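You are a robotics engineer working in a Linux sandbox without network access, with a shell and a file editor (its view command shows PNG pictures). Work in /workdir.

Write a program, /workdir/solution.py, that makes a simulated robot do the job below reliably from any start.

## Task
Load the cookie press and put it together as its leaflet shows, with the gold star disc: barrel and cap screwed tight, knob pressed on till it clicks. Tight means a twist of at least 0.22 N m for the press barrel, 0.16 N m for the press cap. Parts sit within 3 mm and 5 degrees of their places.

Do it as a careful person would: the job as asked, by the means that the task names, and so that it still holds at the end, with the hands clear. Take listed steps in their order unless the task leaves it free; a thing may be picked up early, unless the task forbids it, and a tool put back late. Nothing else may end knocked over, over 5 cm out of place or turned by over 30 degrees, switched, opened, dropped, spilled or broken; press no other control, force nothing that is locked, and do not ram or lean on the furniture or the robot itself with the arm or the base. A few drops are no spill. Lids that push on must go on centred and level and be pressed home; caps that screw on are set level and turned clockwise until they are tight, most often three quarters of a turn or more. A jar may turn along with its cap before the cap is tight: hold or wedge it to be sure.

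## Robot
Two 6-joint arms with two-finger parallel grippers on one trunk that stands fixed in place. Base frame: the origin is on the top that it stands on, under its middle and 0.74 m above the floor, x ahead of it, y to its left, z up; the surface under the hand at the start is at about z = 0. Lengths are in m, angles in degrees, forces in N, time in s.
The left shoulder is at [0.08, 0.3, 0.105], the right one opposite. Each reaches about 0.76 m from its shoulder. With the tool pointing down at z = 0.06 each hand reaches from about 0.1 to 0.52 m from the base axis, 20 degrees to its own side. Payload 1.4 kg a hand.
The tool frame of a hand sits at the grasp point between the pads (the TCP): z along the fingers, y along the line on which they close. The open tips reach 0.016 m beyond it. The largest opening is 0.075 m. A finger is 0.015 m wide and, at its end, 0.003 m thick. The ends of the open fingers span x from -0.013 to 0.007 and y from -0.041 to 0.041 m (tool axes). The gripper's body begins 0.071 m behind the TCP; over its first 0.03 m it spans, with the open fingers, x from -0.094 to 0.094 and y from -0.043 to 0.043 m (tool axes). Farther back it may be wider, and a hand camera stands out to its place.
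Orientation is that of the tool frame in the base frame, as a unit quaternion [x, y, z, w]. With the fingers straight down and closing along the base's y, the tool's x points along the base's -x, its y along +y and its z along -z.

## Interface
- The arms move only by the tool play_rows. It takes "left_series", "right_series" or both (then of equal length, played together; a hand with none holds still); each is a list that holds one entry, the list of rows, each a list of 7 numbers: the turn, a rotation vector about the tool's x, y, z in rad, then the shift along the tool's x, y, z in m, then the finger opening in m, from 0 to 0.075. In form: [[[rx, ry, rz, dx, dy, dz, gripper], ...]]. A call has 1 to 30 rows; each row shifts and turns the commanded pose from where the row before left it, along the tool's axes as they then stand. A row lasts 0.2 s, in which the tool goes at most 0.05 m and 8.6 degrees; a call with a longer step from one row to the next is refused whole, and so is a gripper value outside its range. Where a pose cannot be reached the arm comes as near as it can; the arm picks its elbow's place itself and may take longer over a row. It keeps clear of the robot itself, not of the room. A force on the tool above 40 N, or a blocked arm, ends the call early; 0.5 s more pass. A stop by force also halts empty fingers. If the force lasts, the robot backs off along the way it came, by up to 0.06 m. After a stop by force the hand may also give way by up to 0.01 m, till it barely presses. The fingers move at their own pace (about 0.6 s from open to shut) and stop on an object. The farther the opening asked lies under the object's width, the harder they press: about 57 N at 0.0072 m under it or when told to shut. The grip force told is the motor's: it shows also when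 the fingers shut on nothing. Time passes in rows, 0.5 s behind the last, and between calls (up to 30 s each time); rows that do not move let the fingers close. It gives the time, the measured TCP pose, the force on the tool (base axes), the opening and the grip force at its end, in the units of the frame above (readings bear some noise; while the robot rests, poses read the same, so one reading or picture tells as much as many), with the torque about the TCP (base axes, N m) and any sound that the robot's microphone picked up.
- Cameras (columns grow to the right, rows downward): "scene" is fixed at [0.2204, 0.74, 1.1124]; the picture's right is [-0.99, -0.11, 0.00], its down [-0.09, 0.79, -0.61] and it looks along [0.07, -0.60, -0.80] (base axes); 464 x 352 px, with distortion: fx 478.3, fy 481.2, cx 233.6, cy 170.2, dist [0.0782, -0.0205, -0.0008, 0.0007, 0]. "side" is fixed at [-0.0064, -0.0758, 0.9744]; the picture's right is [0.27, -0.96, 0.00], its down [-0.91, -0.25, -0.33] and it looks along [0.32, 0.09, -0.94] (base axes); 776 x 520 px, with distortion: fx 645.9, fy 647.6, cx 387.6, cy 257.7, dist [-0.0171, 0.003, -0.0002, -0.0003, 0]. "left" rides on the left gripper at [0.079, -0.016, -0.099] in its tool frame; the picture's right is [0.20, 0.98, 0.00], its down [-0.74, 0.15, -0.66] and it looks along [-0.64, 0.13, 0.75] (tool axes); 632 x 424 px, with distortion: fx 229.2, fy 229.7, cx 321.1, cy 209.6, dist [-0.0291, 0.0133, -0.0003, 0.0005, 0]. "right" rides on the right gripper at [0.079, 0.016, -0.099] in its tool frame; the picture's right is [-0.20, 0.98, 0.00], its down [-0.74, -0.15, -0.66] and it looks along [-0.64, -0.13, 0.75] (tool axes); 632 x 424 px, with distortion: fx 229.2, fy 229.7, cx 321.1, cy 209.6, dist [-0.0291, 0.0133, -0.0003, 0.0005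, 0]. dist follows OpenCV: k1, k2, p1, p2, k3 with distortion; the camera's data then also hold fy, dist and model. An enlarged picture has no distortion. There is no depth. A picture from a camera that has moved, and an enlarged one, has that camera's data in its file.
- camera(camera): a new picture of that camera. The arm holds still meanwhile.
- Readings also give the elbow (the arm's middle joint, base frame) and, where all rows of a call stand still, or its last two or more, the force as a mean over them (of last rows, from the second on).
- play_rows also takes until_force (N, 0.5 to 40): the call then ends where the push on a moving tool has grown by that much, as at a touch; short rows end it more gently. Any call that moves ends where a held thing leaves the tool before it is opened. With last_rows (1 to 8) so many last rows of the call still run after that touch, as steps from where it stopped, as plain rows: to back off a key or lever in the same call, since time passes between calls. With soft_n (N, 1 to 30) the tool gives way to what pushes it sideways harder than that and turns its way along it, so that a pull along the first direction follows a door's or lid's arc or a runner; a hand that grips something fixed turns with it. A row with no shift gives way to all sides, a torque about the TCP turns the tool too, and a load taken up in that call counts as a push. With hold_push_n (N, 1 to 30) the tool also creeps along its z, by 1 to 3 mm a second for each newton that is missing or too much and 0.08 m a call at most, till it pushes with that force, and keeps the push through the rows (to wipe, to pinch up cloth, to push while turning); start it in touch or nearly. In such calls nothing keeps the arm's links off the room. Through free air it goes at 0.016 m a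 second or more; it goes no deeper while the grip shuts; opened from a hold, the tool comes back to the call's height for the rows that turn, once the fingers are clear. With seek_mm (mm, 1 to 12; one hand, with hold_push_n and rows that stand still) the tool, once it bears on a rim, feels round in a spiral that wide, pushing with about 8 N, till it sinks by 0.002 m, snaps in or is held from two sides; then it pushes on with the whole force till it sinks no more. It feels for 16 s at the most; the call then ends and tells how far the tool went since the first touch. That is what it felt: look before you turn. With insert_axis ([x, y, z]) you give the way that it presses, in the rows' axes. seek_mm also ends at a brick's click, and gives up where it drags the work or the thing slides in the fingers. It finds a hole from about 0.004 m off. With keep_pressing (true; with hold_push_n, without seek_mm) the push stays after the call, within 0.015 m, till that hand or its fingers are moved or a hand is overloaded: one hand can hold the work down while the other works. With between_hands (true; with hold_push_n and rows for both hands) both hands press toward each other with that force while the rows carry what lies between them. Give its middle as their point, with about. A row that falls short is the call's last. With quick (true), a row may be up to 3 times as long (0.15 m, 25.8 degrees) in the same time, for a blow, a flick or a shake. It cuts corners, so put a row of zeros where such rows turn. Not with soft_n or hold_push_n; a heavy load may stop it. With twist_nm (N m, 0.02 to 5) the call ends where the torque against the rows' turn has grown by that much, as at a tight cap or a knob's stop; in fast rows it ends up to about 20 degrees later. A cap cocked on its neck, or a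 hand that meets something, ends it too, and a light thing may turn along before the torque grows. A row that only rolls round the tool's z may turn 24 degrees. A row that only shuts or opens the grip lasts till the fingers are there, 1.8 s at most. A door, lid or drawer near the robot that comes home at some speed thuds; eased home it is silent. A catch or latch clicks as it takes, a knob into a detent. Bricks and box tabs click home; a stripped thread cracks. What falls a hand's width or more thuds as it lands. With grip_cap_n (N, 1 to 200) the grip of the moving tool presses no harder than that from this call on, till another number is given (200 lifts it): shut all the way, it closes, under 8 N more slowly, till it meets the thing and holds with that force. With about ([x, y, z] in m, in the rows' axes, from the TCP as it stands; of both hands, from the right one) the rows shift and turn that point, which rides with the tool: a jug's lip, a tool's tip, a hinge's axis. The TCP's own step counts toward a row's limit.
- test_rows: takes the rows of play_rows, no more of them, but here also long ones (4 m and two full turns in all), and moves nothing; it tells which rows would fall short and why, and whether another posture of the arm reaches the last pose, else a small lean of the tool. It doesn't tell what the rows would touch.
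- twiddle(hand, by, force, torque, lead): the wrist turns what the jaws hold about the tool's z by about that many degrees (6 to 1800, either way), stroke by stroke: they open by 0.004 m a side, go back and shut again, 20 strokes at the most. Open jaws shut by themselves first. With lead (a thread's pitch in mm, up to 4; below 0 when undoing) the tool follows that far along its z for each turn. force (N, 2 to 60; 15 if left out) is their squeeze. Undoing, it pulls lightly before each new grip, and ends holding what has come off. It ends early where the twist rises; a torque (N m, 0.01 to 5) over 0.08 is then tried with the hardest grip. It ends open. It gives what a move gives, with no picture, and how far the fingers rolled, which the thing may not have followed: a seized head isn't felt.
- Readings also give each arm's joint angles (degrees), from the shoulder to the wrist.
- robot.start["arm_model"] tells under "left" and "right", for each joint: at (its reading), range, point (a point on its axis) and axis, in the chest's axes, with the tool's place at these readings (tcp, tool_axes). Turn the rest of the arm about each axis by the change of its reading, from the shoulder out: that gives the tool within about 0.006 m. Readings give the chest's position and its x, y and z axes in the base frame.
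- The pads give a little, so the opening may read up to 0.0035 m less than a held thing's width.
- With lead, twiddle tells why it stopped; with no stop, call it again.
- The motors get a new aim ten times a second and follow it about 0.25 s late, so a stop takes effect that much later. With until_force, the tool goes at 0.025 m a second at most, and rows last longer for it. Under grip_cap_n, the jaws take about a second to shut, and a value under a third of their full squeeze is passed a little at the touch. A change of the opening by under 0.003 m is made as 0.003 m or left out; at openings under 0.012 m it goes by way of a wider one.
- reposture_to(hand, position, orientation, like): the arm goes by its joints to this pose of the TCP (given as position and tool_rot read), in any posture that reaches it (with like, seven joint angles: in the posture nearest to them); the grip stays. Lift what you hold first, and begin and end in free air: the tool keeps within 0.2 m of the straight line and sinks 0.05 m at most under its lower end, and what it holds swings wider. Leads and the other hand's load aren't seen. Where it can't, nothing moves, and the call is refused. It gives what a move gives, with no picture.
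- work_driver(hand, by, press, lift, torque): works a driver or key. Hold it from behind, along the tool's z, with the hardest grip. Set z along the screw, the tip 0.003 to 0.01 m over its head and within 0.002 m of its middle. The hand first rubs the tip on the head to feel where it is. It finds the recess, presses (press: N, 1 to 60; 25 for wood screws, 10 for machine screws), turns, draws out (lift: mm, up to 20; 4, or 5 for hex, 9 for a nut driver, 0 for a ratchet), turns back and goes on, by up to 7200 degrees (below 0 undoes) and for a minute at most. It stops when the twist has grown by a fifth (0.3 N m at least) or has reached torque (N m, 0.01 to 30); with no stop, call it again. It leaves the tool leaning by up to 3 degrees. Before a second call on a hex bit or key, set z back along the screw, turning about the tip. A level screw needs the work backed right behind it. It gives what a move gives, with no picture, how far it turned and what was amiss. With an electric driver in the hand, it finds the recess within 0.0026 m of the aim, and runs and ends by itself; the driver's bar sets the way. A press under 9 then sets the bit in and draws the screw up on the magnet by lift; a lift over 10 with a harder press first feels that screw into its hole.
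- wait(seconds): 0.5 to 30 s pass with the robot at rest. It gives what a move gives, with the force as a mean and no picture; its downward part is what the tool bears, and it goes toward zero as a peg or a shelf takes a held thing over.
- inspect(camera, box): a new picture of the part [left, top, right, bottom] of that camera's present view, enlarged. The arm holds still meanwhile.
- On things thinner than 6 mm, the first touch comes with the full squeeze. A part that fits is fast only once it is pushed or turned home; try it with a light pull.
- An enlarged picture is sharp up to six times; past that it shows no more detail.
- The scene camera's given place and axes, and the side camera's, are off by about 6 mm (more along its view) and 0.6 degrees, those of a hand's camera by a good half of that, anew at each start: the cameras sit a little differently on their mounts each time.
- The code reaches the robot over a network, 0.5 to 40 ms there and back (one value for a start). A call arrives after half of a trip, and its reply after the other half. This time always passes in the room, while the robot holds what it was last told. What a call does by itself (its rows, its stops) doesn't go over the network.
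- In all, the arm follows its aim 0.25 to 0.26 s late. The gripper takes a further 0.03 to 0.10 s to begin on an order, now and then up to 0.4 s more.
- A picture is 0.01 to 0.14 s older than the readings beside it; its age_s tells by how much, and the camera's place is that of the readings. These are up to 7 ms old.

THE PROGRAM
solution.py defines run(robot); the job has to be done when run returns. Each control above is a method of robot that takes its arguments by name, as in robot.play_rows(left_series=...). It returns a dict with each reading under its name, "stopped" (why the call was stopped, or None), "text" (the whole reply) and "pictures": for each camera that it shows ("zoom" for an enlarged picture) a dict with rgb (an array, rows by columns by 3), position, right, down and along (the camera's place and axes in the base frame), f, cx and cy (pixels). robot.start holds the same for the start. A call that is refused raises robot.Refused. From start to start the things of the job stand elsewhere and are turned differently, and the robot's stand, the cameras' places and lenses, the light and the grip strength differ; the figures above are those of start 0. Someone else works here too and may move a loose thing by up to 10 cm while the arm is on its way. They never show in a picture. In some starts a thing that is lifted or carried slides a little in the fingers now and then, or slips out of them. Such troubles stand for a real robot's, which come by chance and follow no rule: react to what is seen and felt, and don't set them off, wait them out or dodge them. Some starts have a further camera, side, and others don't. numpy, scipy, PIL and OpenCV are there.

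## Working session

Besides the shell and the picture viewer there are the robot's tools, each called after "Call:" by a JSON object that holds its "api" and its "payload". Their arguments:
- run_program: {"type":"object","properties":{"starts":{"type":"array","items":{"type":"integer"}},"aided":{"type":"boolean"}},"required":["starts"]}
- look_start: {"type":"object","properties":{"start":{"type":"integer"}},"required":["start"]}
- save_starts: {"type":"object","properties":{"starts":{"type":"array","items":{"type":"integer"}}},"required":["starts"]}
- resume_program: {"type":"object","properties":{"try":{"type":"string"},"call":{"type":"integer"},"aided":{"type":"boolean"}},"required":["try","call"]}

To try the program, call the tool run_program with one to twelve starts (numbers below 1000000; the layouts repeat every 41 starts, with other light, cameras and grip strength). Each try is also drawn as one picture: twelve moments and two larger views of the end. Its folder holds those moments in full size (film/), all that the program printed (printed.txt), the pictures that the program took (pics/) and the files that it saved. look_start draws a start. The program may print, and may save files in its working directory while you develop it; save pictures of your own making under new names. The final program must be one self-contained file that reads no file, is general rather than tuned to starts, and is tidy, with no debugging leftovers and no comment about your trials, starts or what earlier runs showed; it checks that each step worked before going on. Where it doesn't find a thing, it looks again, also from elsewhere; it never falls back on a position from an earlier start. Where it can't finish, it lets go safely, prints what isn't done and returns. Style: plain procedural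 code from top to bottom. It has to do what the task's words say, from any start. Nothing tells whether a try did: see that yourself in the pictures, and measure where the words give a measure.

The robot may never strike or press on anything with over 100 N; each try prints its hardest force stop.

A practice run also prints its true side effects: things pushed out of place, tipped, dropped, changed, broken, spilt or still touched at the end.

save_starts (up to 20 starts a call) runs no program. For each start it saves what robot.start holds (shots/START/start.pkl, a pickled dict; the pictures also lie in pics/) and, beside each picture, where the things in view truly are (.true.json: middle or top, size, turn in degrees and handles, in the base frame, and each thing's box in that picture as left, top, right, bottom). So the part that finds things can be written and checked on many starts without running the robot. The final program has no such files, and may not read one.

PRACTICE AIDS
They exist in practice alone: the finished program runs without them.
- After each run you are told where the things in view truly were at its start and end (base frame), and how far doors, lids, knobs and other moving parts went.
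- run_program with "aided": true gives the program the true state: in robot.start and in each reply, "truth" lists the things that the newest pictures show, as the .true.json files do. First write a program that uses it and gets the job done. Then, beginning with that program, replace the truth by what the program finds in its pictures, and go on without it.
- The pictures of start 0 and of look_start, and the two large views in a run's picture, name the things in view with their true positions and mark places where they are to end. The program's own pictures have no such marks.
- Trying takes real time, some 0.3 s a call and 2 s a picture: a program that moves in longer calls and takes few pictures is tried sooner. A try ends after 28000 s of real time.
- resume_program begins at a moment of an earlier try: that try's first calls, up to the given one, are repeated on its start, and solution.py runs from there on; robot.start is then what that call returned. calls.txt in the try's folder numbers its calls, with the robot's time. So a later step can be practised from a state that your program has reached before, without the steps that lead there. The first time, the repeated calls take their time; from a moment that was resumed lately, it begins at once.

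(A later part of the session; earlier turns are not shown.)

```bash
cd /workdir && cat src/f_build.py src/h_run.py
```

```text
# ---------------------------------------------------------------- building the press

LIFT = 19.0  # the plunger is held this far off the dough while the knob is pressed on
FOOT, MOUTH, CAP, COLLAR, ROD = ("foot", 0), ("mouth", 117), ("cap", 119), ("collar", 135), ("rod", 148)
# The leaflet's steps: the height of each part's seat, the height at which it first meets the
# press, and the pieces of the press that it is aimed by.
STEPS = {
    "gold disc": (20, 34, (FOOT,)),
    "barrel": (24, 34, (FOOT,)),
    "brown dough": (24, 129, (MOUTH,)),
    "cream dough": (48, 129, (MOUTH,)),
    "pink dough": (72, 129, (MOUTH,)),
    "plunger": (96, 129, (MOUTH,)),
    "cap": (119, 179, (MOUTH, ROD)),
    "collar": (135, 179, (CAP, ROD)),
    "knob": (168, 179 + LIFT, (CAP, COLLAR, ("rod", 148 + LIFT))),
}
DROPPED_IN = ("gold disc", *SOFT)        # the fingers can't follow these into the bore
TWISTS = {"barrel": 0.22, "cap": 0.16}   # N m
THREAD = 6.0                             # a screwed part first rests this far above its seat
# A part comes down this far beyond the place that the camera sees it over.
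DRIFTS = {**dict.fromkeys(SOFT, 1.7), "plunger": -1.1, "cap": 0.9, "collar": -1.0, "knob": 0.9}
TIP_CORNERS = np.array([(-7, 0, 16), (7, 0, 16)])


def set_press(pose):
    for name, height in job["stack"].items():
        places[name] = shift(origin(pose) + height * Z)


def picture_of_press(hand, shape, spread):
    low, high, radius = extent(shape)
    size = np.hypot(radius, (high - low) / 2) + 2 * spread + 4
    picture = close_up(hand, origin(places["foot"], (low + high) / 2), size)
    if picture is None:
        raise Trouble("the press is out of view")
    if arms[hand]["held"]:
        rings = [(r * cos(turn), r * sin(turn), z)
                 for r, z, _ in SECTIONS[arms[hand]["held"][0]] for turn in range(0, 360, 20)]
        cover(picture, apply(held_pose(hand), np.array(rings)))
    return picture


def fit_rod(picture, shape, press):
    """The press's pose as its rod has it, which may stand a little aside or, if held up, too low."""
    press, is_held_up = facing(press, picture["eye"])[0], shape[-1] != ROD
    offsets = np.array([(0, y, z) for y in np.arange(-4, 4.1, 0.25)
                        for z in np.arange(-7 if is_held_up else -1, 1.1, 0.5)])
    poses = press @ shift(offsets)
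    ratings = rate_poses(picture, shape, poses, max(picture["focal"] / 300, 1.2), 1.0, shape[-1:])
    best = poses[np.argmax(ratings - ((offsets / [1, 25, 40]) ** 2).sum(axis=1))]
    return polish(picture, shape[-1:], best, best, (0.5, 0.2), (2, 1.2))[0]


def look_at_press(hand, shape, spread, least=0.38):
    """Measure the pose of the press from some pieces of it; a rod among them has the last word."""
    picture, high = picture_of_press(hand, shape, spread), extent(shape)[1]
    body = tuple(piece for piece in shape if piece[0] != "rod")
    press, rating = fit_shape(picture, body, places["foot"], (spread, 0.7))
    print("  press", shape[0][0], round(rating, 2), origin(press), np.degrees(axis_of(press)[:2]))  # DEV
    if rating < least:
        raise Trouble("the press is not where it was")
    set_press(shift(origin(press, high) - high * Z))
    return press if body == shape else fit_rod(picture, shape, press)


def aim(hand, name, level, tolerance, spread, beyond=0.0):
    """Bring the held part over the axis of the press, or so far beyond it as the camera sees it."""
    shape = STEPS[name][2]
    top = extent(shape)[1]
    for _ in range(6):
        held = look_at_held(hand, (1, 1.5))
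        press = look_at_press(hand, shape, spread, 0.3 if name == "barrel" else 0.38)
        axis = unit(axis_of(press) + Z)
        away = unit((origin(held) - origin(eye_pose(hand))) * [1, 1, 0])
        target = origin(press, top) + (level - top) * axis + beyond * away
        error, tilt = target - origin(held), angle_between(axis_of(held), axis)
        print("  aim", level, error, round(tilt, 2)); LOG.setdefault("aims", []).append((CALLS[0], name, level, held, press, axis, away, top))  # DEV
        goal = shift(target) @ swing(axis_of(held), axis) @ shift(-origin(held)) @ tool_pose(hand)
        if norm(error[:2]) < tolerance and abs(error[2]) < 2 * tolerance and tilt < tolerance:
            break
        slide(hand, goal, 0.8 * tolerance)
        spread = 1.5
    return goal


def stages_for(name):
    """The poses that a part passes through over the press, for each way round that it may be."""
    seat, mouth = STEPS[name][:2]
    lowest = mouth + 3 if name in DROPPED_IN else seat + (LIFT if name == "knob" else 2)
    goals = shift(origin(places["foot"], lowest)) @ spin(Z, ROLLS)
    turned = [goals @ spin(Z, -80)] if name in TWISTS else []
    return [shift((mouth + 22 - lowest) * Z) @ goals, goals, *turned]


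def plan_fitting(name):
    """A grasp with which a part can go straight onto the press, or None."""
    if name not in places:
        search(name)
    upward = axis_of(places[name])[2]
    if (abs(upward) if name in EITHER_WAY_UP else upward) < 0.75:
        return None
    hovers, goals, *turned = stages_for(name)
    return plan_grasp(name, [goals, hovers, *turned], 0, fitting_leans(name))


def take_for_fitting(name):
    """Grip a part so that it can be fitted, standing it up first if need be; the hand."""
    for _ in range(7):
        plan = plan_fitting(name)
        if plan is None:
            stand_up(name)
        elif take(name, *plan):
            return plan[0]
    raise Trouble(f"the {name} could not be picked up")


def finger_reach(hand):
    """The height, on the held part's axis, of the lowest corner of the fingers."""
    return apply(inv(arms[hand]["held"][1]), TIP_CORNERS)[:, 2].min()


def feel_for_pin(hand, level):
    """Rub the knob round on the pin's top, ever harder sideways; whether the tool sinks to this level."""
    joints, point = arms[hand]["joints"], origin(held_pose(hand))
    for first in range(0, 1440, 180):
        turns = first + np.arange(0, 180, 30)
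        forces = [(1 + turn / 500) * np.array([cos(turn), sin(turn), 0]) - 3.5 * Z for turn in turns]
        stopped = drive(hand, [pushing(hand, joints, point, force) for force in forces], 6)
        print("  feel", first, origin(held_pose(hand)) - point)  # DEV
        aside = norm((origin(held_pose(hand)) - point)[:2])
        if stopped or job["clicked"] or origin(tool_pose(hand))[2] < level or aside > 8:
            break
    relax(hand)
    return origin(tool_pose(hand))[2] < level + 1 and norm((origin(held_pose(hand)) - point)[:2]) < 7.5


def comes_off(hand, height):
    """Lift the held part by this much; if something holds it back, return to where it was."""
    joints = arms[hand]["joints"]
    if attempt(slide, hand, shift(height * Z) @ tool_pose(hand), 4):
        return True
    drive(hand, [joints], 5)
    return False


def set_on(name):
    """Fetch a part and lower it into or onto the press; the hand, which still holds it."""
    seat, mouth, shape = STEPS[name]
    hand = take_for_fitting(name)
    lift(hand)
    carry(hand, stages_for(name)[:2], 0)
    aim(hand, name, mouth + 14, 2.0, 4)
    for beyond in np.array([0.0, 0.0, -1.3, 1.3, -2.6, 2.6]) - DRIFTS.get(name, 0):
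        level = mouth + 3 + max(-finger_reach(hand), 0)
        start = aim(hand, name, level, 1.2 if name in DROPPED_IN else 0.9, 1.5, beyond)
        if name in DROPPED_IN:
            way = level - mouth - (3.5 if name in SOFT else 1.5) + finger_reach(hand)
            is_in = lower(hand, start, way, make_up=4) > way - 3
        else:
            way = level - seat - THREAD * (name in TWISTS) - LIFT * (name == "knob")
            is_in = lower(hand, start, way + 4) > way - 5
        if name in SOFT and norm((origin(tool_pose(hand)) - origin(start))[:2]) > 1.9:
            is_in = False  # dough that rubs on the mouth turns in the fingers, and would jam
        if name == "barrel":
            held = look_at_held(hand, (1, 1.5))
            is_in = origin(inv(look_at_press(hand, shape, 1.0, 0)) @ held)[2] < mouth - 2
        if name == "knob":
            is_in = (is_in or job["clicked"] or feel_for_pin(hand, origin(start)[2] - way + 5)
                     or job["clicked"])
        if is_in:
            return hand
        slide(hand, shift((origin(start) - origin(tool_pose(hand)) + 3) * Z) @ tool_pose(hand), 3)
    raise Trouble(f"the {name} won't go in")


def shows_hole(picture, press):
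    """Whether the dark hole in the foot shows, which the disc would cover."""
    ring = apply(press, np.array([(13 * cos(turn), 13 * sin(turn), 24) for turn in range(0, 360, 10)]))
    reddish, _, level = np.median(arms[picture["hand"]]["wood"], axis=0)
    red = np.median(pixel_values(colour_logs(picture)[0], project(picture, ring), 0))
    print("  hole %.2f" % (red - level - reddish))  # DEV
    return red < level + reddish - 0.7


def height_over_seat(hand, name):
    """How far a part stands above its seat on the press; infinite if it isn't seen there."""
    part = ((name, STEPS[name][0]),)
    rest = tuple(piece for piece in job["stack"].items() if piece[0] != name)
    picture = picture_of_press(hand, rest + part, 2)
    press = fit_shape(picture, rest + part, places["foot"], (3, 0.7))[0]
    highest = 5 if name == "gold disc" else 8  # any higher, the foot's rim would pass for the disc's
    offsets = np.array([(0, y, z) for y in np.arange(-2, 2.1, 0.5)
                        for z in np.arange(-8, highest + 0.1, 0.5)])
    poses, width = press @ shift(offsets), max(picture["focal"] / 300, 1.2)
    below, above = (rate_poses(picture, rest + part, poses, width, 1.5, pieces) for pieces in (rest, part))
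    print("  height", name, origin(press), "rest %.2f %.2f" % (below.max(), np.median(below)), offsets[below.argmax()][1:], "part %.2f %.2f" % (above.max(), np.median(above)), offsets[above.argmax()][1:])  # DEV
    if above.max() < 0.45 or name == "gold disc" and (above.max() < 0.6 or shows_hole(picture, press)):
        return np.inf
    return (offsets[above.argmax()] - offsets[below.argmax()])[2]


def is_seated(hand, name):
    """Whether a part that has left the fingers is in its place; else note if it lies askew on top."""
    seat, mouth = STEPS[name][:2]
    places.pop(name, None)
    if -4.5 < height_over_seat(hand, name) < 4.5 + THREAD * (name in TWISTS):
        return True
    top = min(mouth, 179)
    guesses = places["foot"] @ shift(np.linspace(max(seat + 8, top - 40), top, 5)[:, None] * Z)
    picture = close_up(hand, origin(guesses[2], LENGTH[name] / 2), LENGTH[name] / 2 + 55)
    if picture:
        pose, rating = fit_shape(picture, alone(name), guesses, (6, 15))
        print("  askew", name, round(rating, 2), origin(pose), axis_of(pose), has_paint(picture, name, pose))  # DEV
        shows = rating > 0.6 and has_paint(picture, name, pose) > 0.25
        if name != "gold disc":
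            if shows and origin(pose)[2] > seat + 6:
                places[name] = pose
        elif abs(axis_of(pose)[2]) > cos(17):
            return shows  # a slight slant in the bore is pressed flat by the barrel
        elif rating > 0.55:  # at a steeper one it mirrors the room, so its paint tells nothing
            places[name] = pose
    return False


def nudge(hand, name):
    """With shut fingers, stroke a part that lies aslant in the mouth: dough tips upright toward its
    high side, and the disc slides off the rim toward its low side."""
    pose = places.pop(name)
    axis = axis_of(pose) * np.sign(axis_of(pose)[2])
    uphill = unit(Z - axis[2] * axis)
    touch = origin(pose, LENGTH[name] / 2) + (LENGTH[name] * axis + RADIUS[name] * uphill) / 2
    stroke = unit(uphill * [1, 1, 0]) * (9 if name in SOFT else -9)
    set_fingers(hand, 0, 20)
    tool = tool_pose(hand)
    tips = apply(tool, TIP_CORNERS)
    start = shift(touch + 8 * Z - tips[tips[:, 2].argmin()]) @ tool
    slide(hand, shift(6 * Z) @ start, 2, 8)
    slide(hand, start, 1, 8)
    lower(hand, start, 12)
    drive(hand, [joints_for(hand, shift(stroke - 13 * Z) @ start)], 2)
    print("  nudged", origin(tool_pose(hand)) - origin(start), load_at(hand, touch))  # DEV
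    relax(hand)
    slide(hand, shift(6 * Z) @ start, 3)
    slide(hand, tool, 3)
    set_fingers(hand, opening_for(name))


def gets_seated(hand, name):
    """Whether a part that has left the fingers is in its place, if need be after a few nudges."""
    for nudges in range(5):
        if is_seated(hand, name):
            return True
        if nudges == 4 or name not in places or name not in DROPPED_IN:
            return False
        nudge(hand, name)


def add_to_press(name):
    job["stack"][name] = STEPS[name][0]
    set_press(places["foot"])


def fit_loose(name):
    """Set a part in. If it isn't seen in its seat, it may have ended up elsewhere."""
    hand = set_on(name)
    release(hand)
    draw_back(hand)
    if not gets_seated(hand, name) and (name in places or attempt(search, name)):
        raise Trouble(f"the {name} is not in its seat")
    add_to_press(name)


# ---------------------------------------------------------------- screwing

def arc(hand, tool, centre, way, push):
    """Commands that carry the tool round an upright axis, pushing down, as far as there is room."""
    turns = spin(Z, way * np.arange(0.0, 131, 5))
    path = joints_for(hand, shift(centre) @ turns @ shift(-centre) @ tool)
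    least = np.clip(joint_room(path[0]) - 0.5, -1, 3)
    path = path[np.cumprod(joint_room(path) > least) > 0]
    if len(path) == 0:
        raise Trouble(f"the {hand} arm has no room to turn")
    body = len(UPPER_BALLS) + len(FORE_BALLS) + len(WRIST_BALLS) + len(PALM_BALLS) + 1
    room = room_around(hand, path, 75)[:, :body].min(axis=1)
    commands = np.array([pushing(hand, joints, centre, -push * Z) for joints in path])
    usable = (joint_room(commands) > least) & (room > min(room[0] - 1, 0))
    return commands[:max(np.cumprod(usable).sum(), 1)]


def turn_stroke(hand, push, enough):
    """Turn the held part clockwise till the arm's reach ends, the twist is enough or the foot
    starts to wander; the twist reached. The push keeps the foot from turning along."""
    centre = origin(tool_pose(hand), PAD)
    path = arc(hand, tool_pose(hand), centre, -1, push)
    twists = [0.0]
    while len(path):
        count = 4 if twists[-1] < 0.12 else 2
        stopped = drive(hand, path[:count], 6)
        if stopped == "out of reach":
            break
        if stopped:
            raise Trouble(f"the turn was stopped: {stopped}")
        path, pads = path[count:], origin(tool_pose(hand), PAD)
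        twists.append((job["reply"][hand + "_wrist_torque"][2] - load_at(hand, pads)[5] - 0.05) / 2)
        if min(twists[-2:]) > enough or twists[-1] > enough + 0.15 or norm((pads - centre)[:2]) > 9:
            break
    print("  stroke", push, len(path), np.array(twists[1:]), origin(tool_pose(hand), PAD) - centre)  # DEV
    return max(min(twists[-2:]), twists[-1] - 0.15)


def regrip(hand, name, grasp):
    """Swing the open hand back round a part on the press and grip it anew."""
    top = origin(places[name], LENGTH[name])
    upright = nearest_like(shift(top - LENGTH[name] * Z), tool_pose(hand) @ inv(grasp))
    back = arc(hand, upright @ grasp, top, 1, 0)
    drive(hand, back[:max(len(back) - 1, 1)], 10)
    zero_strain(hand)
    pose, rating = look_closely(hand, alone(name), upright, (2, 2))
    print("  regrip", round(rating, 2), origin(pose))  # DEV
    if rating < least_rating(name) - 0.04:
        raise Trouble(f"the {name} is not where it was let go")
    bottom = origin(pose, LENGTH[name]) - LENGTH[name] * Z
    set_press(shift([*bottom[:2], origin(places["foot"])[2]]))
    places[name] = nearest_like(shift(bottom), tool_pose(hand) @ inv(grasp))
    slide(hand, places[name] @ grasp, 1)
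    grip(hand, name)
    relax(hand)


def fit_screwed(name):
    """Set a part on, unless it is on already, and turn it stroke by stroke till it is tight."""
    hand = take_for_fitting(name) if name in job["stack"] else set_on(name)
    job["stack"][name] = STEPS[name][0]
    grasp, push, enough = inv(arms[hand]["held"][1]), 18, TWISTS[name] + 0.14
    for stroke in range(14):
        twist = turn_stroke(hand, push, enough)
        release(hand)
        set_fingers(hand, 75)
        if twist > TWISTS[name] + 0.04 or stroke > 5:
            set_press(shift([*origin(places[name], LENGTH[name])[:2], origin(places["foot"])[2]]))
            if height_over_seat(hand, name) < 2.6:
                if twist > enough or push >= 26 and twist > TWISTS[name] + 0.04:
                    draw_back(hand)
                    return
                push = min(push + 4, 30)
        regrip(hand, name, grasp)
    raise Trouble(f"the {name} does not get tight")


# ---------------------------------------------------------------- the job

def get_clear(hand, name):
    """Open the fingers and draw back or, with the part still in them, lift it off the press."""
    relax(hand)
    if name == "knob" and job["clicked"]:
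        add_to_press(name)
    if arms[hand]["held"] and name not in job["stack"] and attempt(look_at_held, hand, (3, 8)):
        seat, mouth = STEPS[name][:2]
        bottom = origin(inv(places["foot"]) @ held_pose(hand))
        if name in TWISTS and norm(bottom[:2]) < 5 and bottom[2] < seat + THREAD + 2:
            add_to_press(name)  # its thread has caught, and it would take the press along
        elif not is_at_press(hand) or bottom[2] > mouth + 15 or comes_off(hand, mouth + 22 - bottom[2]):
            return
    arms[hand]["held"] = None
    set_fingers(hand, max(opening_for(name), arms[hand]["opening"]))
    if clearance(hand, arms[hand]["joints"], arms[hand]["gap"]) < 20:
        draw_back(hand)


def is_at_press(hand):
    return norm((origin(tool_pose(hand)) - origin(places["foot"]))[:2]) < 80


def check_press(hand):
    """Make sure of where the press stands, and search for it if it has been moved."""
    shape = (CAP,) if "cap" in job["stack"] else (MOUTH,) if "barrel" in job["stack"] else (FOOT,)
    if attempt(look_at_press, hand, shape, 5):
        return True
    search("foot")
    set_press(places["foot"])
    return False


def visit_press(hand):
    for _ in range(2):
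        top = extent(tuple(job["stack"].items()))[1]
        view = cheapest(*approaches(hand, top + 10, (17, 24, 31, 38), (0,)))
        travel(hand, joints_for(hand, places["foot"] @ view @ shift(-STAND_OFF * Z)))
        if check_press(hand):
            return
    raise Trouble("the press is lost from sight")


def recover(name):
    """After trouble, get back to empty hands and see what has become of the press and the part."""
    hand = job["busy"]
    was_at_press = is_at_press(hand)
    attempt(get_clear, hand, name)
    if job["free"] != HANDS:
        attempt(let_go_of_rod)
    if arms[hand]["held"]:
        put_down(hand)
    if was_at_press:
        visit_press(hand)
        if name not in places and gets_seated(hand, name):
            add_to_press(name)
            if name == "knob":  # it sits on the pin, but has not clicked
                del job["stack"][name]


def fit(name):
    """Do one step of the leaflet, trying again after trouble; whether it is done."""
    step = fit_knob if name == "knob" else fit_screwed if name in TWISTS else fit_loose
    job.update(misses=0, doubts=0, clicked=False)
    for job["failures"] in range(6):
        if not any(arms[hand]["held"] for hand in HANDS) and attempt(step, name):
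            return True
        attempt(recover, name)
        if name in job["stack"] and name not in TWISTS:
            return True
    return False


def let_go(hand):
    """Lower what the hand holds till it bears on something, and open the fingers."""
    relax(hand)
    lower(hand, tool_pose(hand), max(lowest_point(arms[hand]["held"][0], held_pose(hand)), 0) + 4)
    release(hand)
    draw_back(hand)


def park(hand):
    if arms[hand]["held"]:
        attempt(let_go, hand)
    job["busy"], arms[hand]["post"] = hand, posture(hand, PARKED)
    travel(hand, arms[hand]["post"])


def find_everything():
    """Survey the table, and search for what that has missed, so that the arms keep clear of it."""
    survey()
    for name in ("foot", *STEPS):
        job["misses"] = 1
        if name not in places:
            attempt(search, name)
    if "foot" not in places:
        search("foot")
    set_press(places["foot"])


def run(robot):
    begin(robot)
    to_do = list(STEPS)
    if attempt(find_everything):
        mark("surveyed")  # DEV
        while to_do and fit(to_do[0]):
            mark(to_do[0])  # DEV
            to_do.pop(0)
    for hand in sorted(HANDS, key=lambda hand: hand != job["busy"]):
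        attempt(park, hand)
    print("not done: " + ", ".join(to_do) if to_do else "the cookie press is loaded and put together")
```

```bash
cd /workdir && cat off.py t88.py; grep -n -A14 '"plunger":' src/b_sight.py | head -60; grep -n -A22 "def is_resting\|def above_table\|def lowest_point" src/*.py
```

```text
# offline harness: fake robot that serves pictures from a collected survey
import os; os.environ['OMP_NUM_THREADS']='1'; os.environ['OPENBLAS_NUM_THREADS']='1'
import pickle,glob,sys,time,re
for f in sorted(glob.glob('/workdir/src/[a-w]_*.py')): exec(compile(open(f).read(),f,'exec'))
from mont import mont
cv2.setNumThreads(1)
np.set_printoptions(precision=2,suppress=True,linewidth=200)
TRUTH=pickle.load(open('/workdir/truth.pkl','rb'))
TRUTH[7]['plunger knob']=TRUTH[7].get('plunger knob')
TRUTH[23]['cookie press leaflet']=dict(centre=[.502,-.195,.133],yaw=-91,tilt=0)
TN={'foot':'cookie press foot','gold disc':'gold star disc','silver disc':'silver sun disc','black disc':'black cross disc','barrel':'press barrel','brown dough':'brown dough round','cream dough':'cream dough round','pink dough':'pink dough round','plunger':'press plunger','cap':'press cap','collar':'orange stop collar','knob':'plunger knob'}
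DATA={int(re.findall(r'start(\d+)',d)[0]):d for d in glob.glob('/workdir/runs/01[01]_start*/')}
class Fake:
    def __init__(s,n):
        s.L=pickle.load(open(DATA[n]+'log.pkl','rb')); s.F=sorted(glob.glob(DATA[n]+'pics/*zoom.png')); s.n=0
    def at(s,h,tag):
        s.i=[i for i,l in enumerate(s.L) if l['hand']==h and l['tag']==tag][0]; l=s.L[s.i]; arms[h].update(joints=l['q'],gap=l['gap']); s.mos=None
    def fing(s,h,g):
        s.i=[i for i,l in enumerate(s.L) if l['hand']==h and l['tag']=='fing'][(75,30,0).index(g)]; l=s.L[s.i]; arms[h].update(joints=l['q'],gap=l['gap'])
    def im(s,i): return cv2.imread(s.F[i])[:,:,::-1]
    def warp(s,i,f,cx,cy,size):
        l=s.L[i]; k=f/l['f']; M=np.array([[k,0,cx-k*l['cx']],[0,k,cy-k*l['cy']]])
        im=np.float32(s.im(i)); return cv2.warpAffine(im,M,size,flags=cv2.INTER_CUBIC,borderMode=cv2.BORDER_REPLICATE),cv2.warpAffine(np.ones(im.shape[:2],np.float32),M,size,borderValue=0)
    def inspect(s,camera,box):
        l=s.L[s.i]; s.n+=1
        if list(box)==l['box']: return {'pictures':{'zoom':dict(rgb=s.im(s.i),f=l['f'],cx=l['cx'],cy=l['cy'])}}
        if s.mos is None:
            g=(450,642,416,(1264,842)); w,_=s.warp(s.i,*g); acc=w*1e-3; ws=1e-3
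            for k in range(1,5):
                t,m=s.warp(s.i+k,*g); m=m[...,None]; t=t*((w*m).sum((0,1))/(t*m).sum((0,1))); acc=acc+t*m; ws=ws+m
            s.mos=acc/ws
        w,h=box[2]-box[0],box[3]-box[1]; k=min(632/w,424/h,3.5); f=229*k; cx=(321-box[0])*k; cy=(210-box[1])*k; z=f/450
        im=cv2.warpAffine(s.mos,np.array([[z,0,cx-z*642],[0,z,cy-z*416]]),(int(w*k),int(h*k)),flags=cv2.INTER_CUBIC,borderMode=cv2.BORDER_REPLICATE)
        return {'pictures':{'zoom':dict(rgb=np.uint8(np.clip(im,0,255)),f=f,cx=cx,cy=cy)}}
def set_fingers(h,g,force=0): job['robot'].fing(h,g)
def begin(n):
    pass
    job.clear(); places.clear(); job.update(robot=Fake(n),random=np.random.default_rng(0),sightings=[],leaflet=None,boards=[],stack={'foot':0})
    for h in HANDS: arms[h]=dict(opening=75,error=USUAL_ERROR.copy(),mount=MOUNT[h],held=None,wood=[])
    for h in HANDS: calibrate_mount(h)
def draw(pic,shape,pose,im=None,col=(0,255,0)):
    im=np.uint8(pic['rgb'][:,:,::-1]).copy() if im is None else im
    pose,out,up=facing(pose,pic['eye']); P,T,v=contour(shape,float(out),float(up),2.0)
    for p in project(pic,apply(pose,P[v])):
        if abs(p).max()<5000: cv2.circle(im,(int(p[0]*16),int(p[1]*16)),12,col,-1,cv2.LINE_AA,4)
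    return im
def tmid(n,name):
    t=TRUTH[n].get(TN[name]); return None if t is None else np.array(t['centre'])*1000
class Run:
    """the log of a real run"""
    def __init__(s,d):
        s.d=glob.glob(f'/workdir/runs/{d}/')[0]; L=pickle.load(open(s.d+'log.pkl','rb')); s.pics,s.plays,s.marks=L['pics'],L['plays'],L['marks']; s.F=sorted(glob.glob(s.d+'pics/*zoom.png'),key=lambda f:int(os.path.basename(f).split('_')[0])); s.F=s.F[len(s.F)-len(s.pics):]; s.n=int(re.findall(r'start(\d+)',s.d)[0])%41
    def state(s,k):
        j,a,p=pickle.loads(s.marks[k][2]); job.clear(); job.update(clicked=False,doubts=0,misses=0); job.update(j,robot=s); arms.update(a); places.clear(); places.update(p)
    def inspect(s,camera,box):
        l=s.pics[s.i]; return {'pictures':{'zoom':dict(rgb=cv2.imread(s.F[s.i])[:,:,::-1],f=l['f'],cx=l['cx'],cy=l['cy'])}}
    def pic(s,i):
        s.i=i; l=s.pics[i]; arms[l['hand']].update(joints=l['q'],gap=l['gap'])
        return overview(l['hand']) if l['box']==list(WHOLE_VIEW) else take_picture(l['hand'])
    def wides(s): return [i for i,l in enumerate(s.pics) if l['box']==list(WHOLE_VIEW)]
def pose_of(r,h):
    T=shift(1000*np.array(r[h+'_position'])); T[:3,:3]=Rotation.from_quat(r[h+'_tool_rot']).as_matrix(); return T
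def jac(h,q):
    T=links(h,q)[3]; Ts=links(h,q+1e-3*np.eye(6))[3]
    return np.c_[(origin(Ts)-origin(T))/1000,np.radians(turn_of(Ts@inv(T)))].T/np.radians(1e-3)
def scat(x,y,label='',w=220,h=180):
    im=np.full((h,w,3),255,np.uint8); ok=np.isfinite(x)&np.isfinite(y); x,y=x[ok],y[ok]; a,b=abs(x).max()*1.1+1e-9,abs(y).max()*1.1+1e-9
    cv2.line(im,(0,h//2),(w,h//2),(200,)*3); cv2.line(im,(w//2,0),(w//2,h),(200,)*3); cv2.rectangle(im,(0,0),(w,h),(0,0,0))
    for k,(u,v) in enumerate(zip(x,y)): cv2.circle(im,(int(w/2*(1+u/a)),int(h/2*(1-v/b))),2,(int(255*(1-k/len(x))),0,int(255*k/len(x))),-1)
    cv2.putText(im,'%s x%.2f y%.2f'%(label,a,b),(3,12),0,0.4,(0,0,0)); return im
def scene(n):
    """places from the truth, with the press built up to the collar"""
    job.clear(); places.clear(); T=TRUTH[n]; job.update(free=HANDS,random=np.random.default_rng(0),boards=[],failures=0,busy=None,stack={'foot':0,'barrel':24,'plunger':96,'cap':119,'collar':135})
    for h in HANDS: arms[h]=dict(opening=75,gap=75,error=USUAL_ERROR.copy(),mount=MOUNT[h],held=None,post=posture(h,PARKED),joints=posture(h,PARKED))
    t=T['cookie press leaflet']; job['leaflet']=shift(np.array(t['centre'])*[1000,1000,0])@spin(Z,t['yaw']+90)@shift(-96.5*X)@spin(Y,28)
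    for b in ('dough board','press parts board'):
        if T.get(b): job['boards'].append(shift(np.array(T[b]['centre'])*[1000,1000,0])@spin(Z,T[b]['yaw']+90))
    for k in ('silver disc','black disc','knob','foot'):
        if tmid(n,k) is not None: places[k]=shift(tmid(n,k)-LENGTH[k]/2*Z)
    set_press(places['foot'])
from off import *
seen=pickle.load(open('seen_runs.pkl','rb'))
import builtins, off; off.travel=lambda *a:None; off.print=lambda *a:None
def print(*a):
    if not str(a[0]).startswith(' '): builtins.print(*a,flush=True)
for n,d in sorted(seen.items())[int(sys.argv[1])::2]:
    r=Run(d); r.state(1); job.update(failures=0,free=HANDS); name='barrel'
    if name not in places: continue
    out=[]; t0=time.process_time()
    for k in range(5):
        plan=plan_fitting(name)
        if plan: out.append('FIT %s lean %.0f'%(plan[0],atan(plan[2][0,2],-plan[2][2,2]))); break
        try: hand,pose,grasp=plan_move(name)
        except Trouble as e: out.append(str(e)); break
        places.pop(name); arms[hand]['held']=name,inv(grasp); arms[hand]['joints']=joints_for(hand,shift(45*Z)@pose@grasp)
        choices=[table_goals(name,held_pose(hand),u) for u in (True,False)]; goals,costs=map(np.concatenate,zip(*choices))
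        travel=lambda *a:None
        goal=goals[carry(hand,[shift(STAND_OFF*Z)@goals,shift(2*Z)@goals],costs)]
        arms[hand]['held']=None; places[name]=goal
        out.append('%s %.0f -> %s %s f%.1f'%(hand,atan(grasp[0,2],-grasp[2,2]),origin(goal)[:2].astype(int),'up' if axis_of(goal)[2]>.7 else 'lying',0))
    print(n,origin(places['foot'])[:2].astype(int),' | '.join(out),'%.0fs'%(time.process_time()-t0))
17:    "plunger": [(0, 0, 0), (20, 0, 1), (20, 10.2, 1), (5.42, 10.2, 1), (5.42, 72, 1),
18-                (3.7, 72, 0), (3.7, 83, 1), (0, 83, 0)],
19-    "cap": [(24, 0, 1), (27.8, 0, 0), (28.45, 0.6, 1), (28.45, 15.2, 1), (27.8, 16, 1),
20-            (7.6, 16, 1), (6.06, 14.5, 1), (6.06, 11.6, 1), (7.6, 10, 1), (24, 10, 0)],
21-    "collar": [(7.6, 0, 1), (12.3, 0, 1), (13, 0.7, 1), (13, 13.3, 1), (12.3, 14, 1),
22-               (7.6, 14, 1), (6.1, 12.5, 1), (6.1, 1.5, 1)],
23-    "knob": [(4.1, 0, 1), (10.92, 0, 1), (10.92, 10.6, 1), (18.87, 15.4, 1), (18.87, 24.8, 1),
24-             (14.5, 28, 0), (8, 29.4, 0), (0, 30, 0), (0, 12, 0), (4.1, 12, 0)],
25-    "mouth": [(20.7, 0, 1), (23.8, 0, 1), (23.8, 12, 1), (22, 12, 1), (20.7, 10.7, 1)],
26-    "rod": [(0, 0, 0), (5.42, 0, 0), (5.42, 20, 1), (3.7, 20, 0), (3.7, 31, 1), (0, 31, 0)],
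27-}
28-RADIUS = {name: max(r for r, z, edge in corners) for name, corners in SECTIONS.items()}
29-LENGTH = {name: max(z for r, z, edge in corners) for name, corners in SECTIONS.items()}
30-
31-# The edges of a finger that the hand's camera sees, in the tool frame with y from the pad.
src/b_sight.py:48:def lowest_point(name, poses):
src/b_sight.py-49-    corners = np.array(SECTIONS[name])
src/b_sight.py-50-    upward = axis_of(poses)[..., 2:]
src/b_sight.py-51-    drop = corners[:, 1] * upward - corners[:, 0] * np.sqrt(np.maximum(1 - upward ** 2, 0))
src/b_sight.py-52-    return origin(poses)[..., 2] + drop.min(axis=-1)
src/b_sight.py-53-
src/b_sight.py-54-
src/b_sight.py-55-@lru_cache(maxsize=50)
src/b_sight.py-56-def solid_of(shape):
src/b_sight.py-57-    """The inside of a shape, as a map over height and radius in quarters of a mm."""
src/b_sight.py-58-    solid = np.zeros((1000, 200), np.uint8)
src/b_sight.py-59-    for name, height in shape:
src/b_sight.py-60-        corners = np.array(SECTIONS[name])[:, :2] + [0, height + 2]
src/b_sight.py-61-        cv2.fillPoly(solid, [np.int32(corners * 64)], 1, shift=4)
src/b_sight.py-62-    return cv2.erode(solid, np.ones((3, 3), np.uint8)) > 0
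src/b_sight.py-63-
src/b_sight.py-64-
src/b_sight.py-65-@lru_cache(maxsize=3000)
src/b_sight.py-66-def contour(shape, out, up, step, pieces=None):
src/b_sight.py-67-    """Points on a shape's rims and sides as seen from (out, 0, up): place, direction, visible."""
src/b_sight.py-68-    samples = []
src/b_sight.py-69-    for name, height in pieces or shape:
src/b_sight.py-70-        corners = np.array(SECTIONS[name], float) + [0, height, 0]
--
src/c_find.py:167:def is_resting(name, pose):
src/c_find.py-168-    """Whether a part with this pose would lie on the table, a board or a peg."""
src/c_find.py-169-    return -7 < lowest_point(name, pose) < (25 if "disc" in name else 17)
src/c_find.py-170-
src/c_find.py-171-
src/c_find.py:172:def above_table(name, pose):
src/c_find.py-173-    """A part that seems to reach into the table lies on it."""
src/c_find.py-174-    return shift(max(-lowest_point(name, pose), 0) * Z) @ pose
src/c_find.py-175-
src/c_find.py-176-
src/c_find.py-177-def digest(picture):
src/c_find.py-178-    """The little that is kept of an overview for placing the leaflet and the boards."""
src/c_find.py-179-    paper = np.where(picture["open"] > 0, cv2.dilate(likeness(picture, PAPER), np.ones((3, 3))), np.nan)
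src/c_find.py-180-    return dict({key: picture[key] for key in ("hand", "eye", "focal", "centre")}, paper=paper,
src/c_find.py-181-                distances=np.float16(edge_distances(picture)), joints=arms[picture["hand"]]["joints"])
src/c_find.py-182-
src/c_find.py-183-
src/c_find.py-184-def find_leaflet(pictures):
src/c_find.py-185-    """Place the leaflet by the colour of its paper and by its edges and the lines between its panels.
src/c_find.py-186-    Its z runs up the face from the middle of the lower edge, its x into the face."""
src/c_find.py-187-    half = LEAFLET_WIDTH / 2
src/c_find.py-188-    across = np.linspace(12 - half, half - 12, 21)
src/c_find.py-189-    on = np.array([(0, y, z) for y in across for z in (6, 30, 55)]
src/c_find.py-190-                  + [(0, y, z) for y in across[[0, -1]] for z in range(10, 70, 6)])
src/c_find.py-191-    off = np.array([(0, y, z) for y in across for z in (-8, -20)]
src/c_find.py-192-                   + [(0, y, z) for y in (-half - 20, -half - 8, half + 8, half + 20)
src/c_find.py-193-                      for z in range(5, 65, 6)])
src/c_find.py-194-    level = [(0, y, z) for y in across for z in (4, 97, 184)]
```

```bash
cd /workdir && grep -n -A70 "pink dough" runs/076_start35/dev.txt | tail -90 | cut -c1-200; echo ------; grep -n "plunger" runs/076_start76/dev.txt | cut -c1-200
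```

```text
87:  plan pink dough ('right', [10.0, 18.0, 105.0, 49.0, -1.0, -62.0], 24, 22) 2.6 0
88:  see pink dough 0.8 [ 0.57 -2.26  0.16] 0.5
89:  see pink dough 0.8 [-0.01 -0.08 -0.04] 0.0
90-  [495] stopped in row 1 (right hand): the held thing left the tool; the commanded pose is now the measured one | stopped in row 1 (right hand): the held thing left the tool; the commanded pose is 
91:  held pink dough 0.73 [ 6.43 -0.55 28.99] [-0.41 -0.   -0.91] was [ 8.79  0.14 28.28] gap 36.7
92-  press mouth 0.69 [ 309.52 -165.54   -1.83] [0.4  0.43]
93-  aim 143 [-0.61  2.19 -9.34] 0.18
94-  press mouth 0.67 [ 309.58 -165.87   -1.8 ] [0.57 0.3 ]
95-  aim 143 [-0.08 -0.25  0.86] 0.06
96-  press mouth 0.68 [ 309.69 -165.91   -1.84] [0.54 0.32]
97-  aim 132 [ -1.7   -0.88 -10.17] 0.07
98-  press mouth 0.73 [ 309.89 -166.13   -1.65] [0.69 0.34]
99-  aim 132 [ 0.05 -0.02  0.26] 0.11
100-  lower 11.2 [ -0.32  -0.21 -12.06] [-0.12  0.01  0.59 -0.01  0.01  0.01] 1.0
101:  height pink dough [ 309.97 -166.62   -0.18] rest 0.71 0.43 [0. 0.] part 0.76 0.30 [ 0.  -0.5]
102:== call 521 pink dough cpu 71
103-  plan plunger None inf 0
104-  plan plunger ('right', [-31.0, 31.0, 89.0, 43.0, 22.0, 53.0], 128, 48) 11.1 0
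105-  see plunger 0.66 [-1.18 -1.7  -1.77] 0.8
106-  see plunger 0.64 [-0.19  0.31  0.27] 0.0
107-  held plunger 0.78 [ 37.99  -0.72 -19.86] [-0.79 -0.    0.61] was [ 38.08   2.22 -20.02] gap 9.9
108-  lower 12.0 [ 2.44  1.42 -2.72] [ 0.11  1.18 -2.08  0.06 -0.07  0.01] -1.7
109-  stood plunger 0.75 [318.12 167.48  24.31] [ 0.18  0.96 -0.22]
110-  plan plunger None inf 0
111-  plan plunger ('left', [0.0, 9.0, 124.0, 49.0, 13.0, -77.0], 90, 58) 8.2 0
112-  see plunger 0.59 [-1.92 -3.29 -3.28] 1.9
113-  see plunger 0.58 [-0.27  1.36 -0.07] 0.2
114-trouble: the left hand did not get there: it met something
115-  plan plunger None inf 0
116-  plan plunger ('left', [-1.0, 8.0, 125.0, 48.0, 14.0, -79.0], 90, 48) 9.1 0
117-  see plunger 0.6 [-0.22 -1.19 -3.08] 0.2
118-  see plunger 0.57 [-0.18  0.27 -0.35] 0.3
119-  held plunger 0.62 [47.78  1.02 10.62] [-1.   -0.01 -0.02] was [46.15 -3.2   9.13] gap 10.1
120-  lower 12.0 [ 0.65 -1.63 -7.37] [ 1.22  1.51 -4.54 -0.09 -0.07 -0.06] 0.0
121-  stood plunger 0.62 [345.77 255.15  20.51] [-0.16 -0.96 -0.24]
122-  plan plunger None inf 0
123-  plan plunger ('left', [-27.0, 16.0, 112.0, 56.0, 3.0, 74.0], 105, 58) 9.4 0
124-  see plunger 0.62 [-0.39  0.99 -2.69] 0.1
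125-  see plunger 0.61 [ 0.23 -0.06  0.01] 0.1
126-  held plunger 0.57 [57.63  0.91 -3.92] [-0.97 -0.    0.25] was [56.75 -8.25 -4.36] gap 9.9
127-  lower 12.0 [-0.41 -0.98 -6.99] [ 0.91  0.36 -3.48 -0.11  0.    0.01] 0.0
128-  stood plunger 0.67 [392.6  232.5   20.45] [-0.26 -0.94 -0.23]
129-  plan plunger None inf 0
130-  plan plunger ('left', [-27.0, 24.0, 100.0, 59.0, 3.0, 80.0], 105, 58) 9.8 0
131-  see plunger 0.62 [-1.55 -0.78 -1.89] 0.6
132-  see plunger 0.59 [0.79 0.04 0.34] 0.1
133-  held plunger 0.58 [57.89  1.33 -3.86] [-0.97 -0.01  0.25] was [56.66 -6.9  -4.73] gap 9.9
134-  lower 12.0 [ 0.12 -0.3  -7.3 ] [ 0.84 -0.42 -4.75 -0.04  0.02  0.04] 0.0
135-  stood plunger 0.65 [254.03 193.42  19.95] [ 0.16 -0.96 -0.23]
136-  plan plunger None inf 0
137-  plan plunger ('left', [-45.0, 8.0, 121.0, 48.0, -0.0, 38.0], 105, 58) 8.5 0
138-  see plunger 0.61 [-0.35 -0.42 -2.09] 0.4
139-  see plunger 0.6 [-0.55  0.46 -0.06] 0.1
140-  held plunger 0.6 [58.52  0.37 -4.75] [-0.96  0.01  0.26] was [56.64  6.69 -5.25] gap 9.9
141-  lower 12.0 [-0.3  -1.06 -8.62] [ 0.57 -0.25 -4.9  -0.08  0.02  0.03] 0.0
142-  stood plunger 0.68 [164.87 212.36  19.56] [-0.18 -0.96 -0.23]
143-  plan plunger None inf 0
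144-  plan plunger ('left', [-61.0, -8.0, 137.0, 51.0, 5.0, 40.0], 105, 58) 9.2 0
145-  see plunger 0.66 [-0.45  0.81 -2.2 ] 0.7
146-  see plunger 0.64 [-0.14  0.29  0.24] 0.1
147-trouble: the left hand did not get there: it met something
148-  plan plunger None inf 0
149-  plan plunger ('left', [-62.0, -8.0, 137.0, 52.0, 5.0, 40.0], 105, 58) 9.0 0
150-  see plunger 0.67 [ 0.03  0.39 -3.  ] 0.3
151-  see plunger 0.64 [-0.01 -0.15 -0.05] 0.3
152-trouble: the left hand did not get there: it met something
153-  plan plunger None inf 0
154-  plan plunger ('left', [-43.0, -27.0, 149.0, 46.0, 23.0, 56.0], 128, 48) 11.0 0
155-  see plunger 0.66 [ 0.23 -2.01 -3.22] 0.6
156-  see plunger 0.62 [-0.08  0.16  0.63] 0.2
157-  held plunger 0.64 [ 38.51   0.84 -20.55] [-0.75 -0.01  0.66] was [ 39.9   -6.46 -20.91] gap 9.9
158-  lower 12.0 [ 1.37  1.08 -5.95] [ 1.5  -2.79 -5.82 -0.04 -0.03  0.05] 0.0
159-  stood plunger 0.77 [294.47 273.8   20.53] [ 0.16 -0.95 -0.25]
160-  plan plunger None inf 0
161-  plan plunger ('left', [-30.0, 19.0, 112.0, 62.0, -8.0, 51.0], 90, 48) 9.4 0
162-  see plunger 0.61 [-0.67  1.61 -3.29] 0.3
163-  see plunger 0.59 [ 0.2   1.54 -0.16] 0.4
164-  held plunger 0.63 [50.2   1.31 11.25] [-1.   -0.01 -0.  ] was [48.15 -6.31 10.26] gap 9.9
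165-  lower 12.0 [ 1.13 -1.07 -7.08] [ 0.53  0.64 -3.32  0.01 -0.05  0.  ] 0.0
166-  stood plunger 0.63 [387.24 232.8   21.11] [-0.18 -0.96 -0.24]
167-  plan plunger None inf 0
168-  plan plunger ('left', [-27.0, 23.0, 102.0, 57.0, 2.0, 75.0], 105, 58) 8.7 0
169-  see plunger 0.61 [ 0.57  1.72 -2.53] 0.2
170-  see plunger 0.61 [ 0.08  0.04 -0.26] 0.2
171-  held plunger 0.58 [57.64  1.52 -4.42] [-0.97 -0.01  0.26] was [56.65 -7.38 -4.75] gap 9.9
172-  lower 12.0 [ 2.17 -0.57 -7.39] [ 0.4   0.28 -3.44 -0.01 -0.04 -0.01] 0.0
------
122:  plan plunger None inf 0
123:  plan plunger ('right', [-35.0, 38.0, 78.0, 52.0, 15.0, 51.0], 120, 58) 10.9 0
124:  see plunger 0.68 [-0.95 -2.11 -1.2 ] 1.0
125:  see plunger 0.67 [-0.36  0.23 -0.07] 0.0
126:  held plunger 0.64 [ 51.2   -0.67 -17.53] [-0.87  0.    0.5 ] was [ 51.22   1.36 -18.24] gap 10.1
128:  stood plunger 0.71 [ 166.44 -194.     20.85] [-0.16  0.96 -0.22]
129:  plan plunger None inf 0
130:  plan plunger ('right', [52.0, -30.0, 151.0, 39.0, -17.0, -44.0], 128, 48) 11.5 0
131:  see plunger 0.72 [-0.88  0.77 -0.92] 0.2
132:  see plunger 0.71 [ 0.03 -0.24  0.13] 0.1
133:  held plunger 0.7 [ 36.9   -0.17 -19.98] [-0.75 -0.08  0.65] was [ 37.73  -7.19 -20.03] gap 10.1
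135:  stood plunger 0.84 [337.65 167.6   27.69] [ 0.18  0.93 -0.33]
136:  plan plunger None inf 0
137:  plan plunger ('left', [3.0, 21.0, 112.0, 56.0, 17.0, -72.0], 90, 58) 8.3 0
138:  see plunger 0.57 [ 0.71 -5.64 -5.44] 5.4
139:  see plunger 0.57 [-0.12  0.06 -0.45] 0.6
141:  plan plunger None inf 0
142:  plan plunger ('left', [-8.0, 15.0, 113.0, 57.0, -0.0, -87.0], 105, 58) 9.6 0
143:  see plunger 0.63 [-0.17  1.46 -1.33] 1.0
144:  see plunger 0.61 [ 0.33 -0.29 -0.  ] 0.1
145:  held plunger 0.66 [56.2   0.42 -3.34] [-0.97  0.01  0.25] was [55.72  7.44 -4.06] gap 10.1
147:  stood plunger 0.67 [325.61 297.54  22.55] [-0.17 -0.96 -0.23]
148:  plan plunger None inf 0
149:  plan plunger ('left', [-21.0, 7.0, 123.0, 52.0, 3.0, 80.0], 105, 58) 9.1 0
150:  see plunger 0.64 [ 0.47 -0.32  0.76] 0.4
151:  see plunger 0.63 [-0.02 -0.29  0.17] 0.1
152:  held plunger 0.63 [56.84  0.93 -3.79] [-0.97 -0.    0.25] was [55.46 -7.96 -4.64] gap 10.1
154:  stood plunger 0.65 [380.96 271.4   22.52] [-0.49 -0.84 -0.23]
155:  plan plunger None inf 0
156:  plan plunger ('left', [-22.0, 7.0, 123.0, 46.0, 3.0, 101.0], 105, 58) 9.5 0
157:  see plunger 0.63 [ 0.2  -0.6   0.18] 0.5
158:  see plunger 0.61 [-0.32 -0.44  0.05] 0.1
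159:  held plunger 0.61 [54.99  0.54 -3.16] [-0.97  0.    0.25] was [54.65  3.61 -3.89] gap 10.1
161:  stood plunger 0.66 [387.82 235.79  22.9 ] [-0.15 -0.96 -0.23]
162:  plan plunger None inf 0
163:  plan plunger ('left', [-32.0, 29.0, 97.0, 61.0, -11.0, 68.0], 90, 48) 9.4 0
164:  see plunger 0.62 [-1.12  0.21  2.16] 1.3
165:  see plunger 0.61 [0.42 1.04 0.14] 0.2
166:  held plunger 0.59 [47.37  0.58 10.31] [-1.    0.   -0.01] was [47.61 -3.34  9.39] gap 10.1
168:  stood plunger 0.63 [348.06 234.42  23.49] [-0.17 -0.96 -0.24]
169:  plan plunger None inf 0
170:  plan plunger ('left', [-31.0, 16.0, 112.0, 53.0, 2.0, 71.0], 105, 58) 9.2 0
171:  see plunger 0.63 [0.16 0.61 0.11] 0.2
172:  see plunger 0.61 [-0.46 -1.39 -0.03] 0.3
173:  held plunger 0.61 [55.94  0.98 -4.19] [-0.97 -0.01  0.25] was [55.85 -6.08 -4.68] gap 10.1
175:  stood plunger 0.67 [308.06 295.02  22.52] [-0.17 -0.96 -0.23]
176:  plan plunger None inf 0
177:  plan plunger ('left', [-24.0, 1.0, 130.0, 48.0, 2.0, 78.0], 105, 58) 8.7 0
178:  see plunger 0.63 [-0.06  0.39  0.45] 0.6
179:  see plunger 0.61 [-0.02 -0.06  0.35] 0.1
180:  held plunger 0.63 [55.4   0.43 -3.81] [-0.97  0.01  0.25] was [55.54  5.46 -4.72] gap 9.8
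182:  stood plunger 0.67 [367.42 255.94  22.97] [-0.18 -0.96 -0.23]
183:  plan plunger None inf 0
184:  plan plunger ('left', [-33.0, 22.0, 107.0, 56.0, -11.0, 69.0], 90, 58) 9.3 0
185:  see plunger 0.61 [-0.38  0.74  2.  ] 1.6
186:  see plunger 0.6 [ 0.44 -0.13  0.16] 0.1
187:  held plunger 0.62 [60.58  0.57 13.3 ] [-1.    0.   -0.01] was [58.51 -5.58 11.65] gap 10.1
189:  stood plunger 0.62 [421.24 230.88  24.19] [-0.5  -0.83 -0.24]
190:trouble: the plunger could not be picked up
191:  plan plunger None inf 0
192:  plan plunger ('left', [-26.0, 23.0, 102.0, 57.0, 1.0, 96.0], 105, 58) 8.9 0
193:  see plunger 0.62 [-0.22  0.49 -0.45] 0.3
194:  see plunger 0.61 [ 0.62 -0.39  0.19] 0.2
195:  held plunger 0.58 [55.95  1.02 -4.01] [-0.97 -0.01  0.25] was [55.58 -5.14 -4.64] gap 10.1
197:  stood plunger 0.67 [330.51 292.46  22.31] [-0.16 -0.96 -0.23]
198:  plan plunger None inf 0
199:  plan plunger ('left', [-22.0, 4.0, 126.0, 47.0, 2.0, 80.0], 105, 58) 9.2 0
200:  see plunger 0.6 [0.16 0.45 0.72] 0.7
201:  see plunger 0.58 [-0.23  0.7   0.08] 0.1
202:  held plunger 0.63 [56.19  0.5  -3.87] [-0.97  0.    0.25] was [55.4   6.82 -4.32] gap 9.8
204:  stood plunger 0.67 [188.39 215.75  22.72] [-0.17 -0.96 -0.23]
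205:  plan plunger None inf 0
206:  plan plunger ('left', [-45.0, -20.0, 145.0, 45.0, 15.0, 55.0], 120, 48) 9.7 0
207:  see plunger 0.68 [-0.35 -0.74 -0.56] 0.2
208:  see plunger 0.66 [-0.33 -0.54  0.41] 0.2
209:  held plunger 0.64 [ 43.43   0.99 -15.32] [-0.87 -0.01  0.49] was [ 42.99  -3.48 -15.09] gap 10.1
211:  stood plunger 0.68 [388.77 231.92  24.42] [-0.08 -0.89 -0.45]
212:  plan plunger None inf 0
213:  plan plunger ('left', [-31.0, 32.0, 91.0, 65.0, -8.0, 64.0], 105, 58) 7.8 0
214:  see plunger 0.59 [  0.38   4.56 -14.83] 12.5
215:  plan plunger None inf 0
216:  plan plunger ('left', [-21.0, 15.0, 112.0, 46.0, 15.0, 81.0], 120, 58) 9.2 0
217:  see plunger 0.68 [ 0.92 -1.31 -2.75] 1.6
218:  see plunger 0.63 [-0.41 -0.96  0.35] 0.2
220:  plan plunger None inf 0
221:  plan plunger ('left', [-26.0, 18.0, 109.0, 48.0, 1.0, 76.0], 105, 48) 9.6 0
222:  see plunger 0.62 [0.06 0.55 0.03] 0.6
223:  see plunger 0.6 [-0.01 -0.09  0.5 ] 0.0
224:  held plunger 0.61 [45.99  0.64 -3.06] [-0.97  0.    0.25] was [46.14  3.63 -3.76] gap 10.1
226:  stood plunger 0.67 [255.54 214.24  22.78] [ 0.16 -0.96 -0.23]
227:  plan plunger None inf 0
228:  plan plunger ('left', [-35.0, 11.0, 119.0, 55.0, 8.0, 46.0], 105, 48) 10.0 0
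229:  see plunger 0.68 [-1.52  0.41  0.98] 0.6
230:  see plunger 0.64 [ 0.2   0.27 -0.06] 0.1
231:  held plunger 0.65 [48.54  0.84 -3.1 ] [-0.97 -0.    0.26] was [48.24 -4.89 -2.97] gap 9.8
233:  stood plunger 0.68 [374.03 235.51  23.12] [-0.05 -0.97 -0.23]
234:  plan plunger None inf 0
235:  plan plunger ('left', [-34.0, 28.0, 98.0, 60.0, -11.0, 60.0], 90, 58) 9.1 0
236:  see plunger 0.61 [-0.21  1.33  2.62] 1.7
237:  see plunger 0.6 [-0.02  0.32  0.15] 0.1
238:  held plunger 0.64 [57.84  0.59 18.54] [-0.99 -0.   -0.12] was [57.56  1.5  11.49] gap 9.8
240:  stood plunger 0.62 [368.09 215.57  24.96] [-0.18 -0.95 -0.25]
241:  plan plunger None inf 0
242:  plan plunger ('left', [-32.0, 22.0, 103.0, 56.0, 2.0, 70.0], 105, 58) 9.7 0
243:  see plunger 0.65 [ 0.98  0.54 -1.48] 0.7
244:  see plunger 0.62 [-0.52  0.18  0.71] 0.1
245:  held plunger 0.61 [56.48  1.16 -4.46] [-0.97 -0.01  0.26] was [56.61 -5.62 -5.33] gap 10.1
247:  stood plunger 0.66 [187.62 213.83  22.48] [-0.16 -0.96 -0.23]
248:  plan plunger None inf 0
249:  plan plunger ('left', [-60.0, -9.0, 139.0, 47.0, 0.0, 42.0], 105, 58) 9.9 0
250:  see plunger 0.59 [0.09 0.51 0.51] 0.6
251:  see plunger 0.55 [-0.09  0.04  0.07] 0.1
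253:  plan plunger None inf 0
254:  plan plunger ('left', [-57.0, 5.0, 128.0, 61.0, -3.0, 43.0], 90, 32) 10.1 0
255:  see plunger 0.62 [-0.17  2.    1.07] 0.6
256:  see plunger 0.61 [ 0.05 -0.22 -0.19] 0.2
257:  held plunger 0.56 [31.17  0.4   8.09] [-1.    0.01 -0.01] was [31.53 -0.63  7.55] gap 9.8
258:  held plunger 0.32 [30.18  1.95  4.3 ] [-1.    0.04  0.05] was [31.17  0.4   8.09] gap 10.1
259:  held plunger 0.74 [11.82  1.32 56.49] [-0.46 -0.03 -0.89] was [31.17  0.4   8.09] gap 10.1
261:  held plunger 0.7 [11.24  0.89 57.45] [-0.44 -0.   -0.9 ] was [12.13  0.94 55.88] gap 10.1
263:  stood plunger 0.8 [403.11 198.95   0.95] [-0.  0.  1.]
264:  plan plunger ('left', [-8.0, -5.0, 132.0, 11.0, 24.0, 27.0], 45, 58) 3.8 0
265:  see plunger 0.78 [-1.45 -1.01  0.44] 0.6
266:  see plunger 0.76 [-0.25 -1.6   0.22] 0.2
276:  height plunger [ 294.66 -167.66    3.69] rest 0.49 0.30 [0. 0.] part 0.59 0.25 [0.  2.5]
277:== call 1187 plunger cpu 128
```

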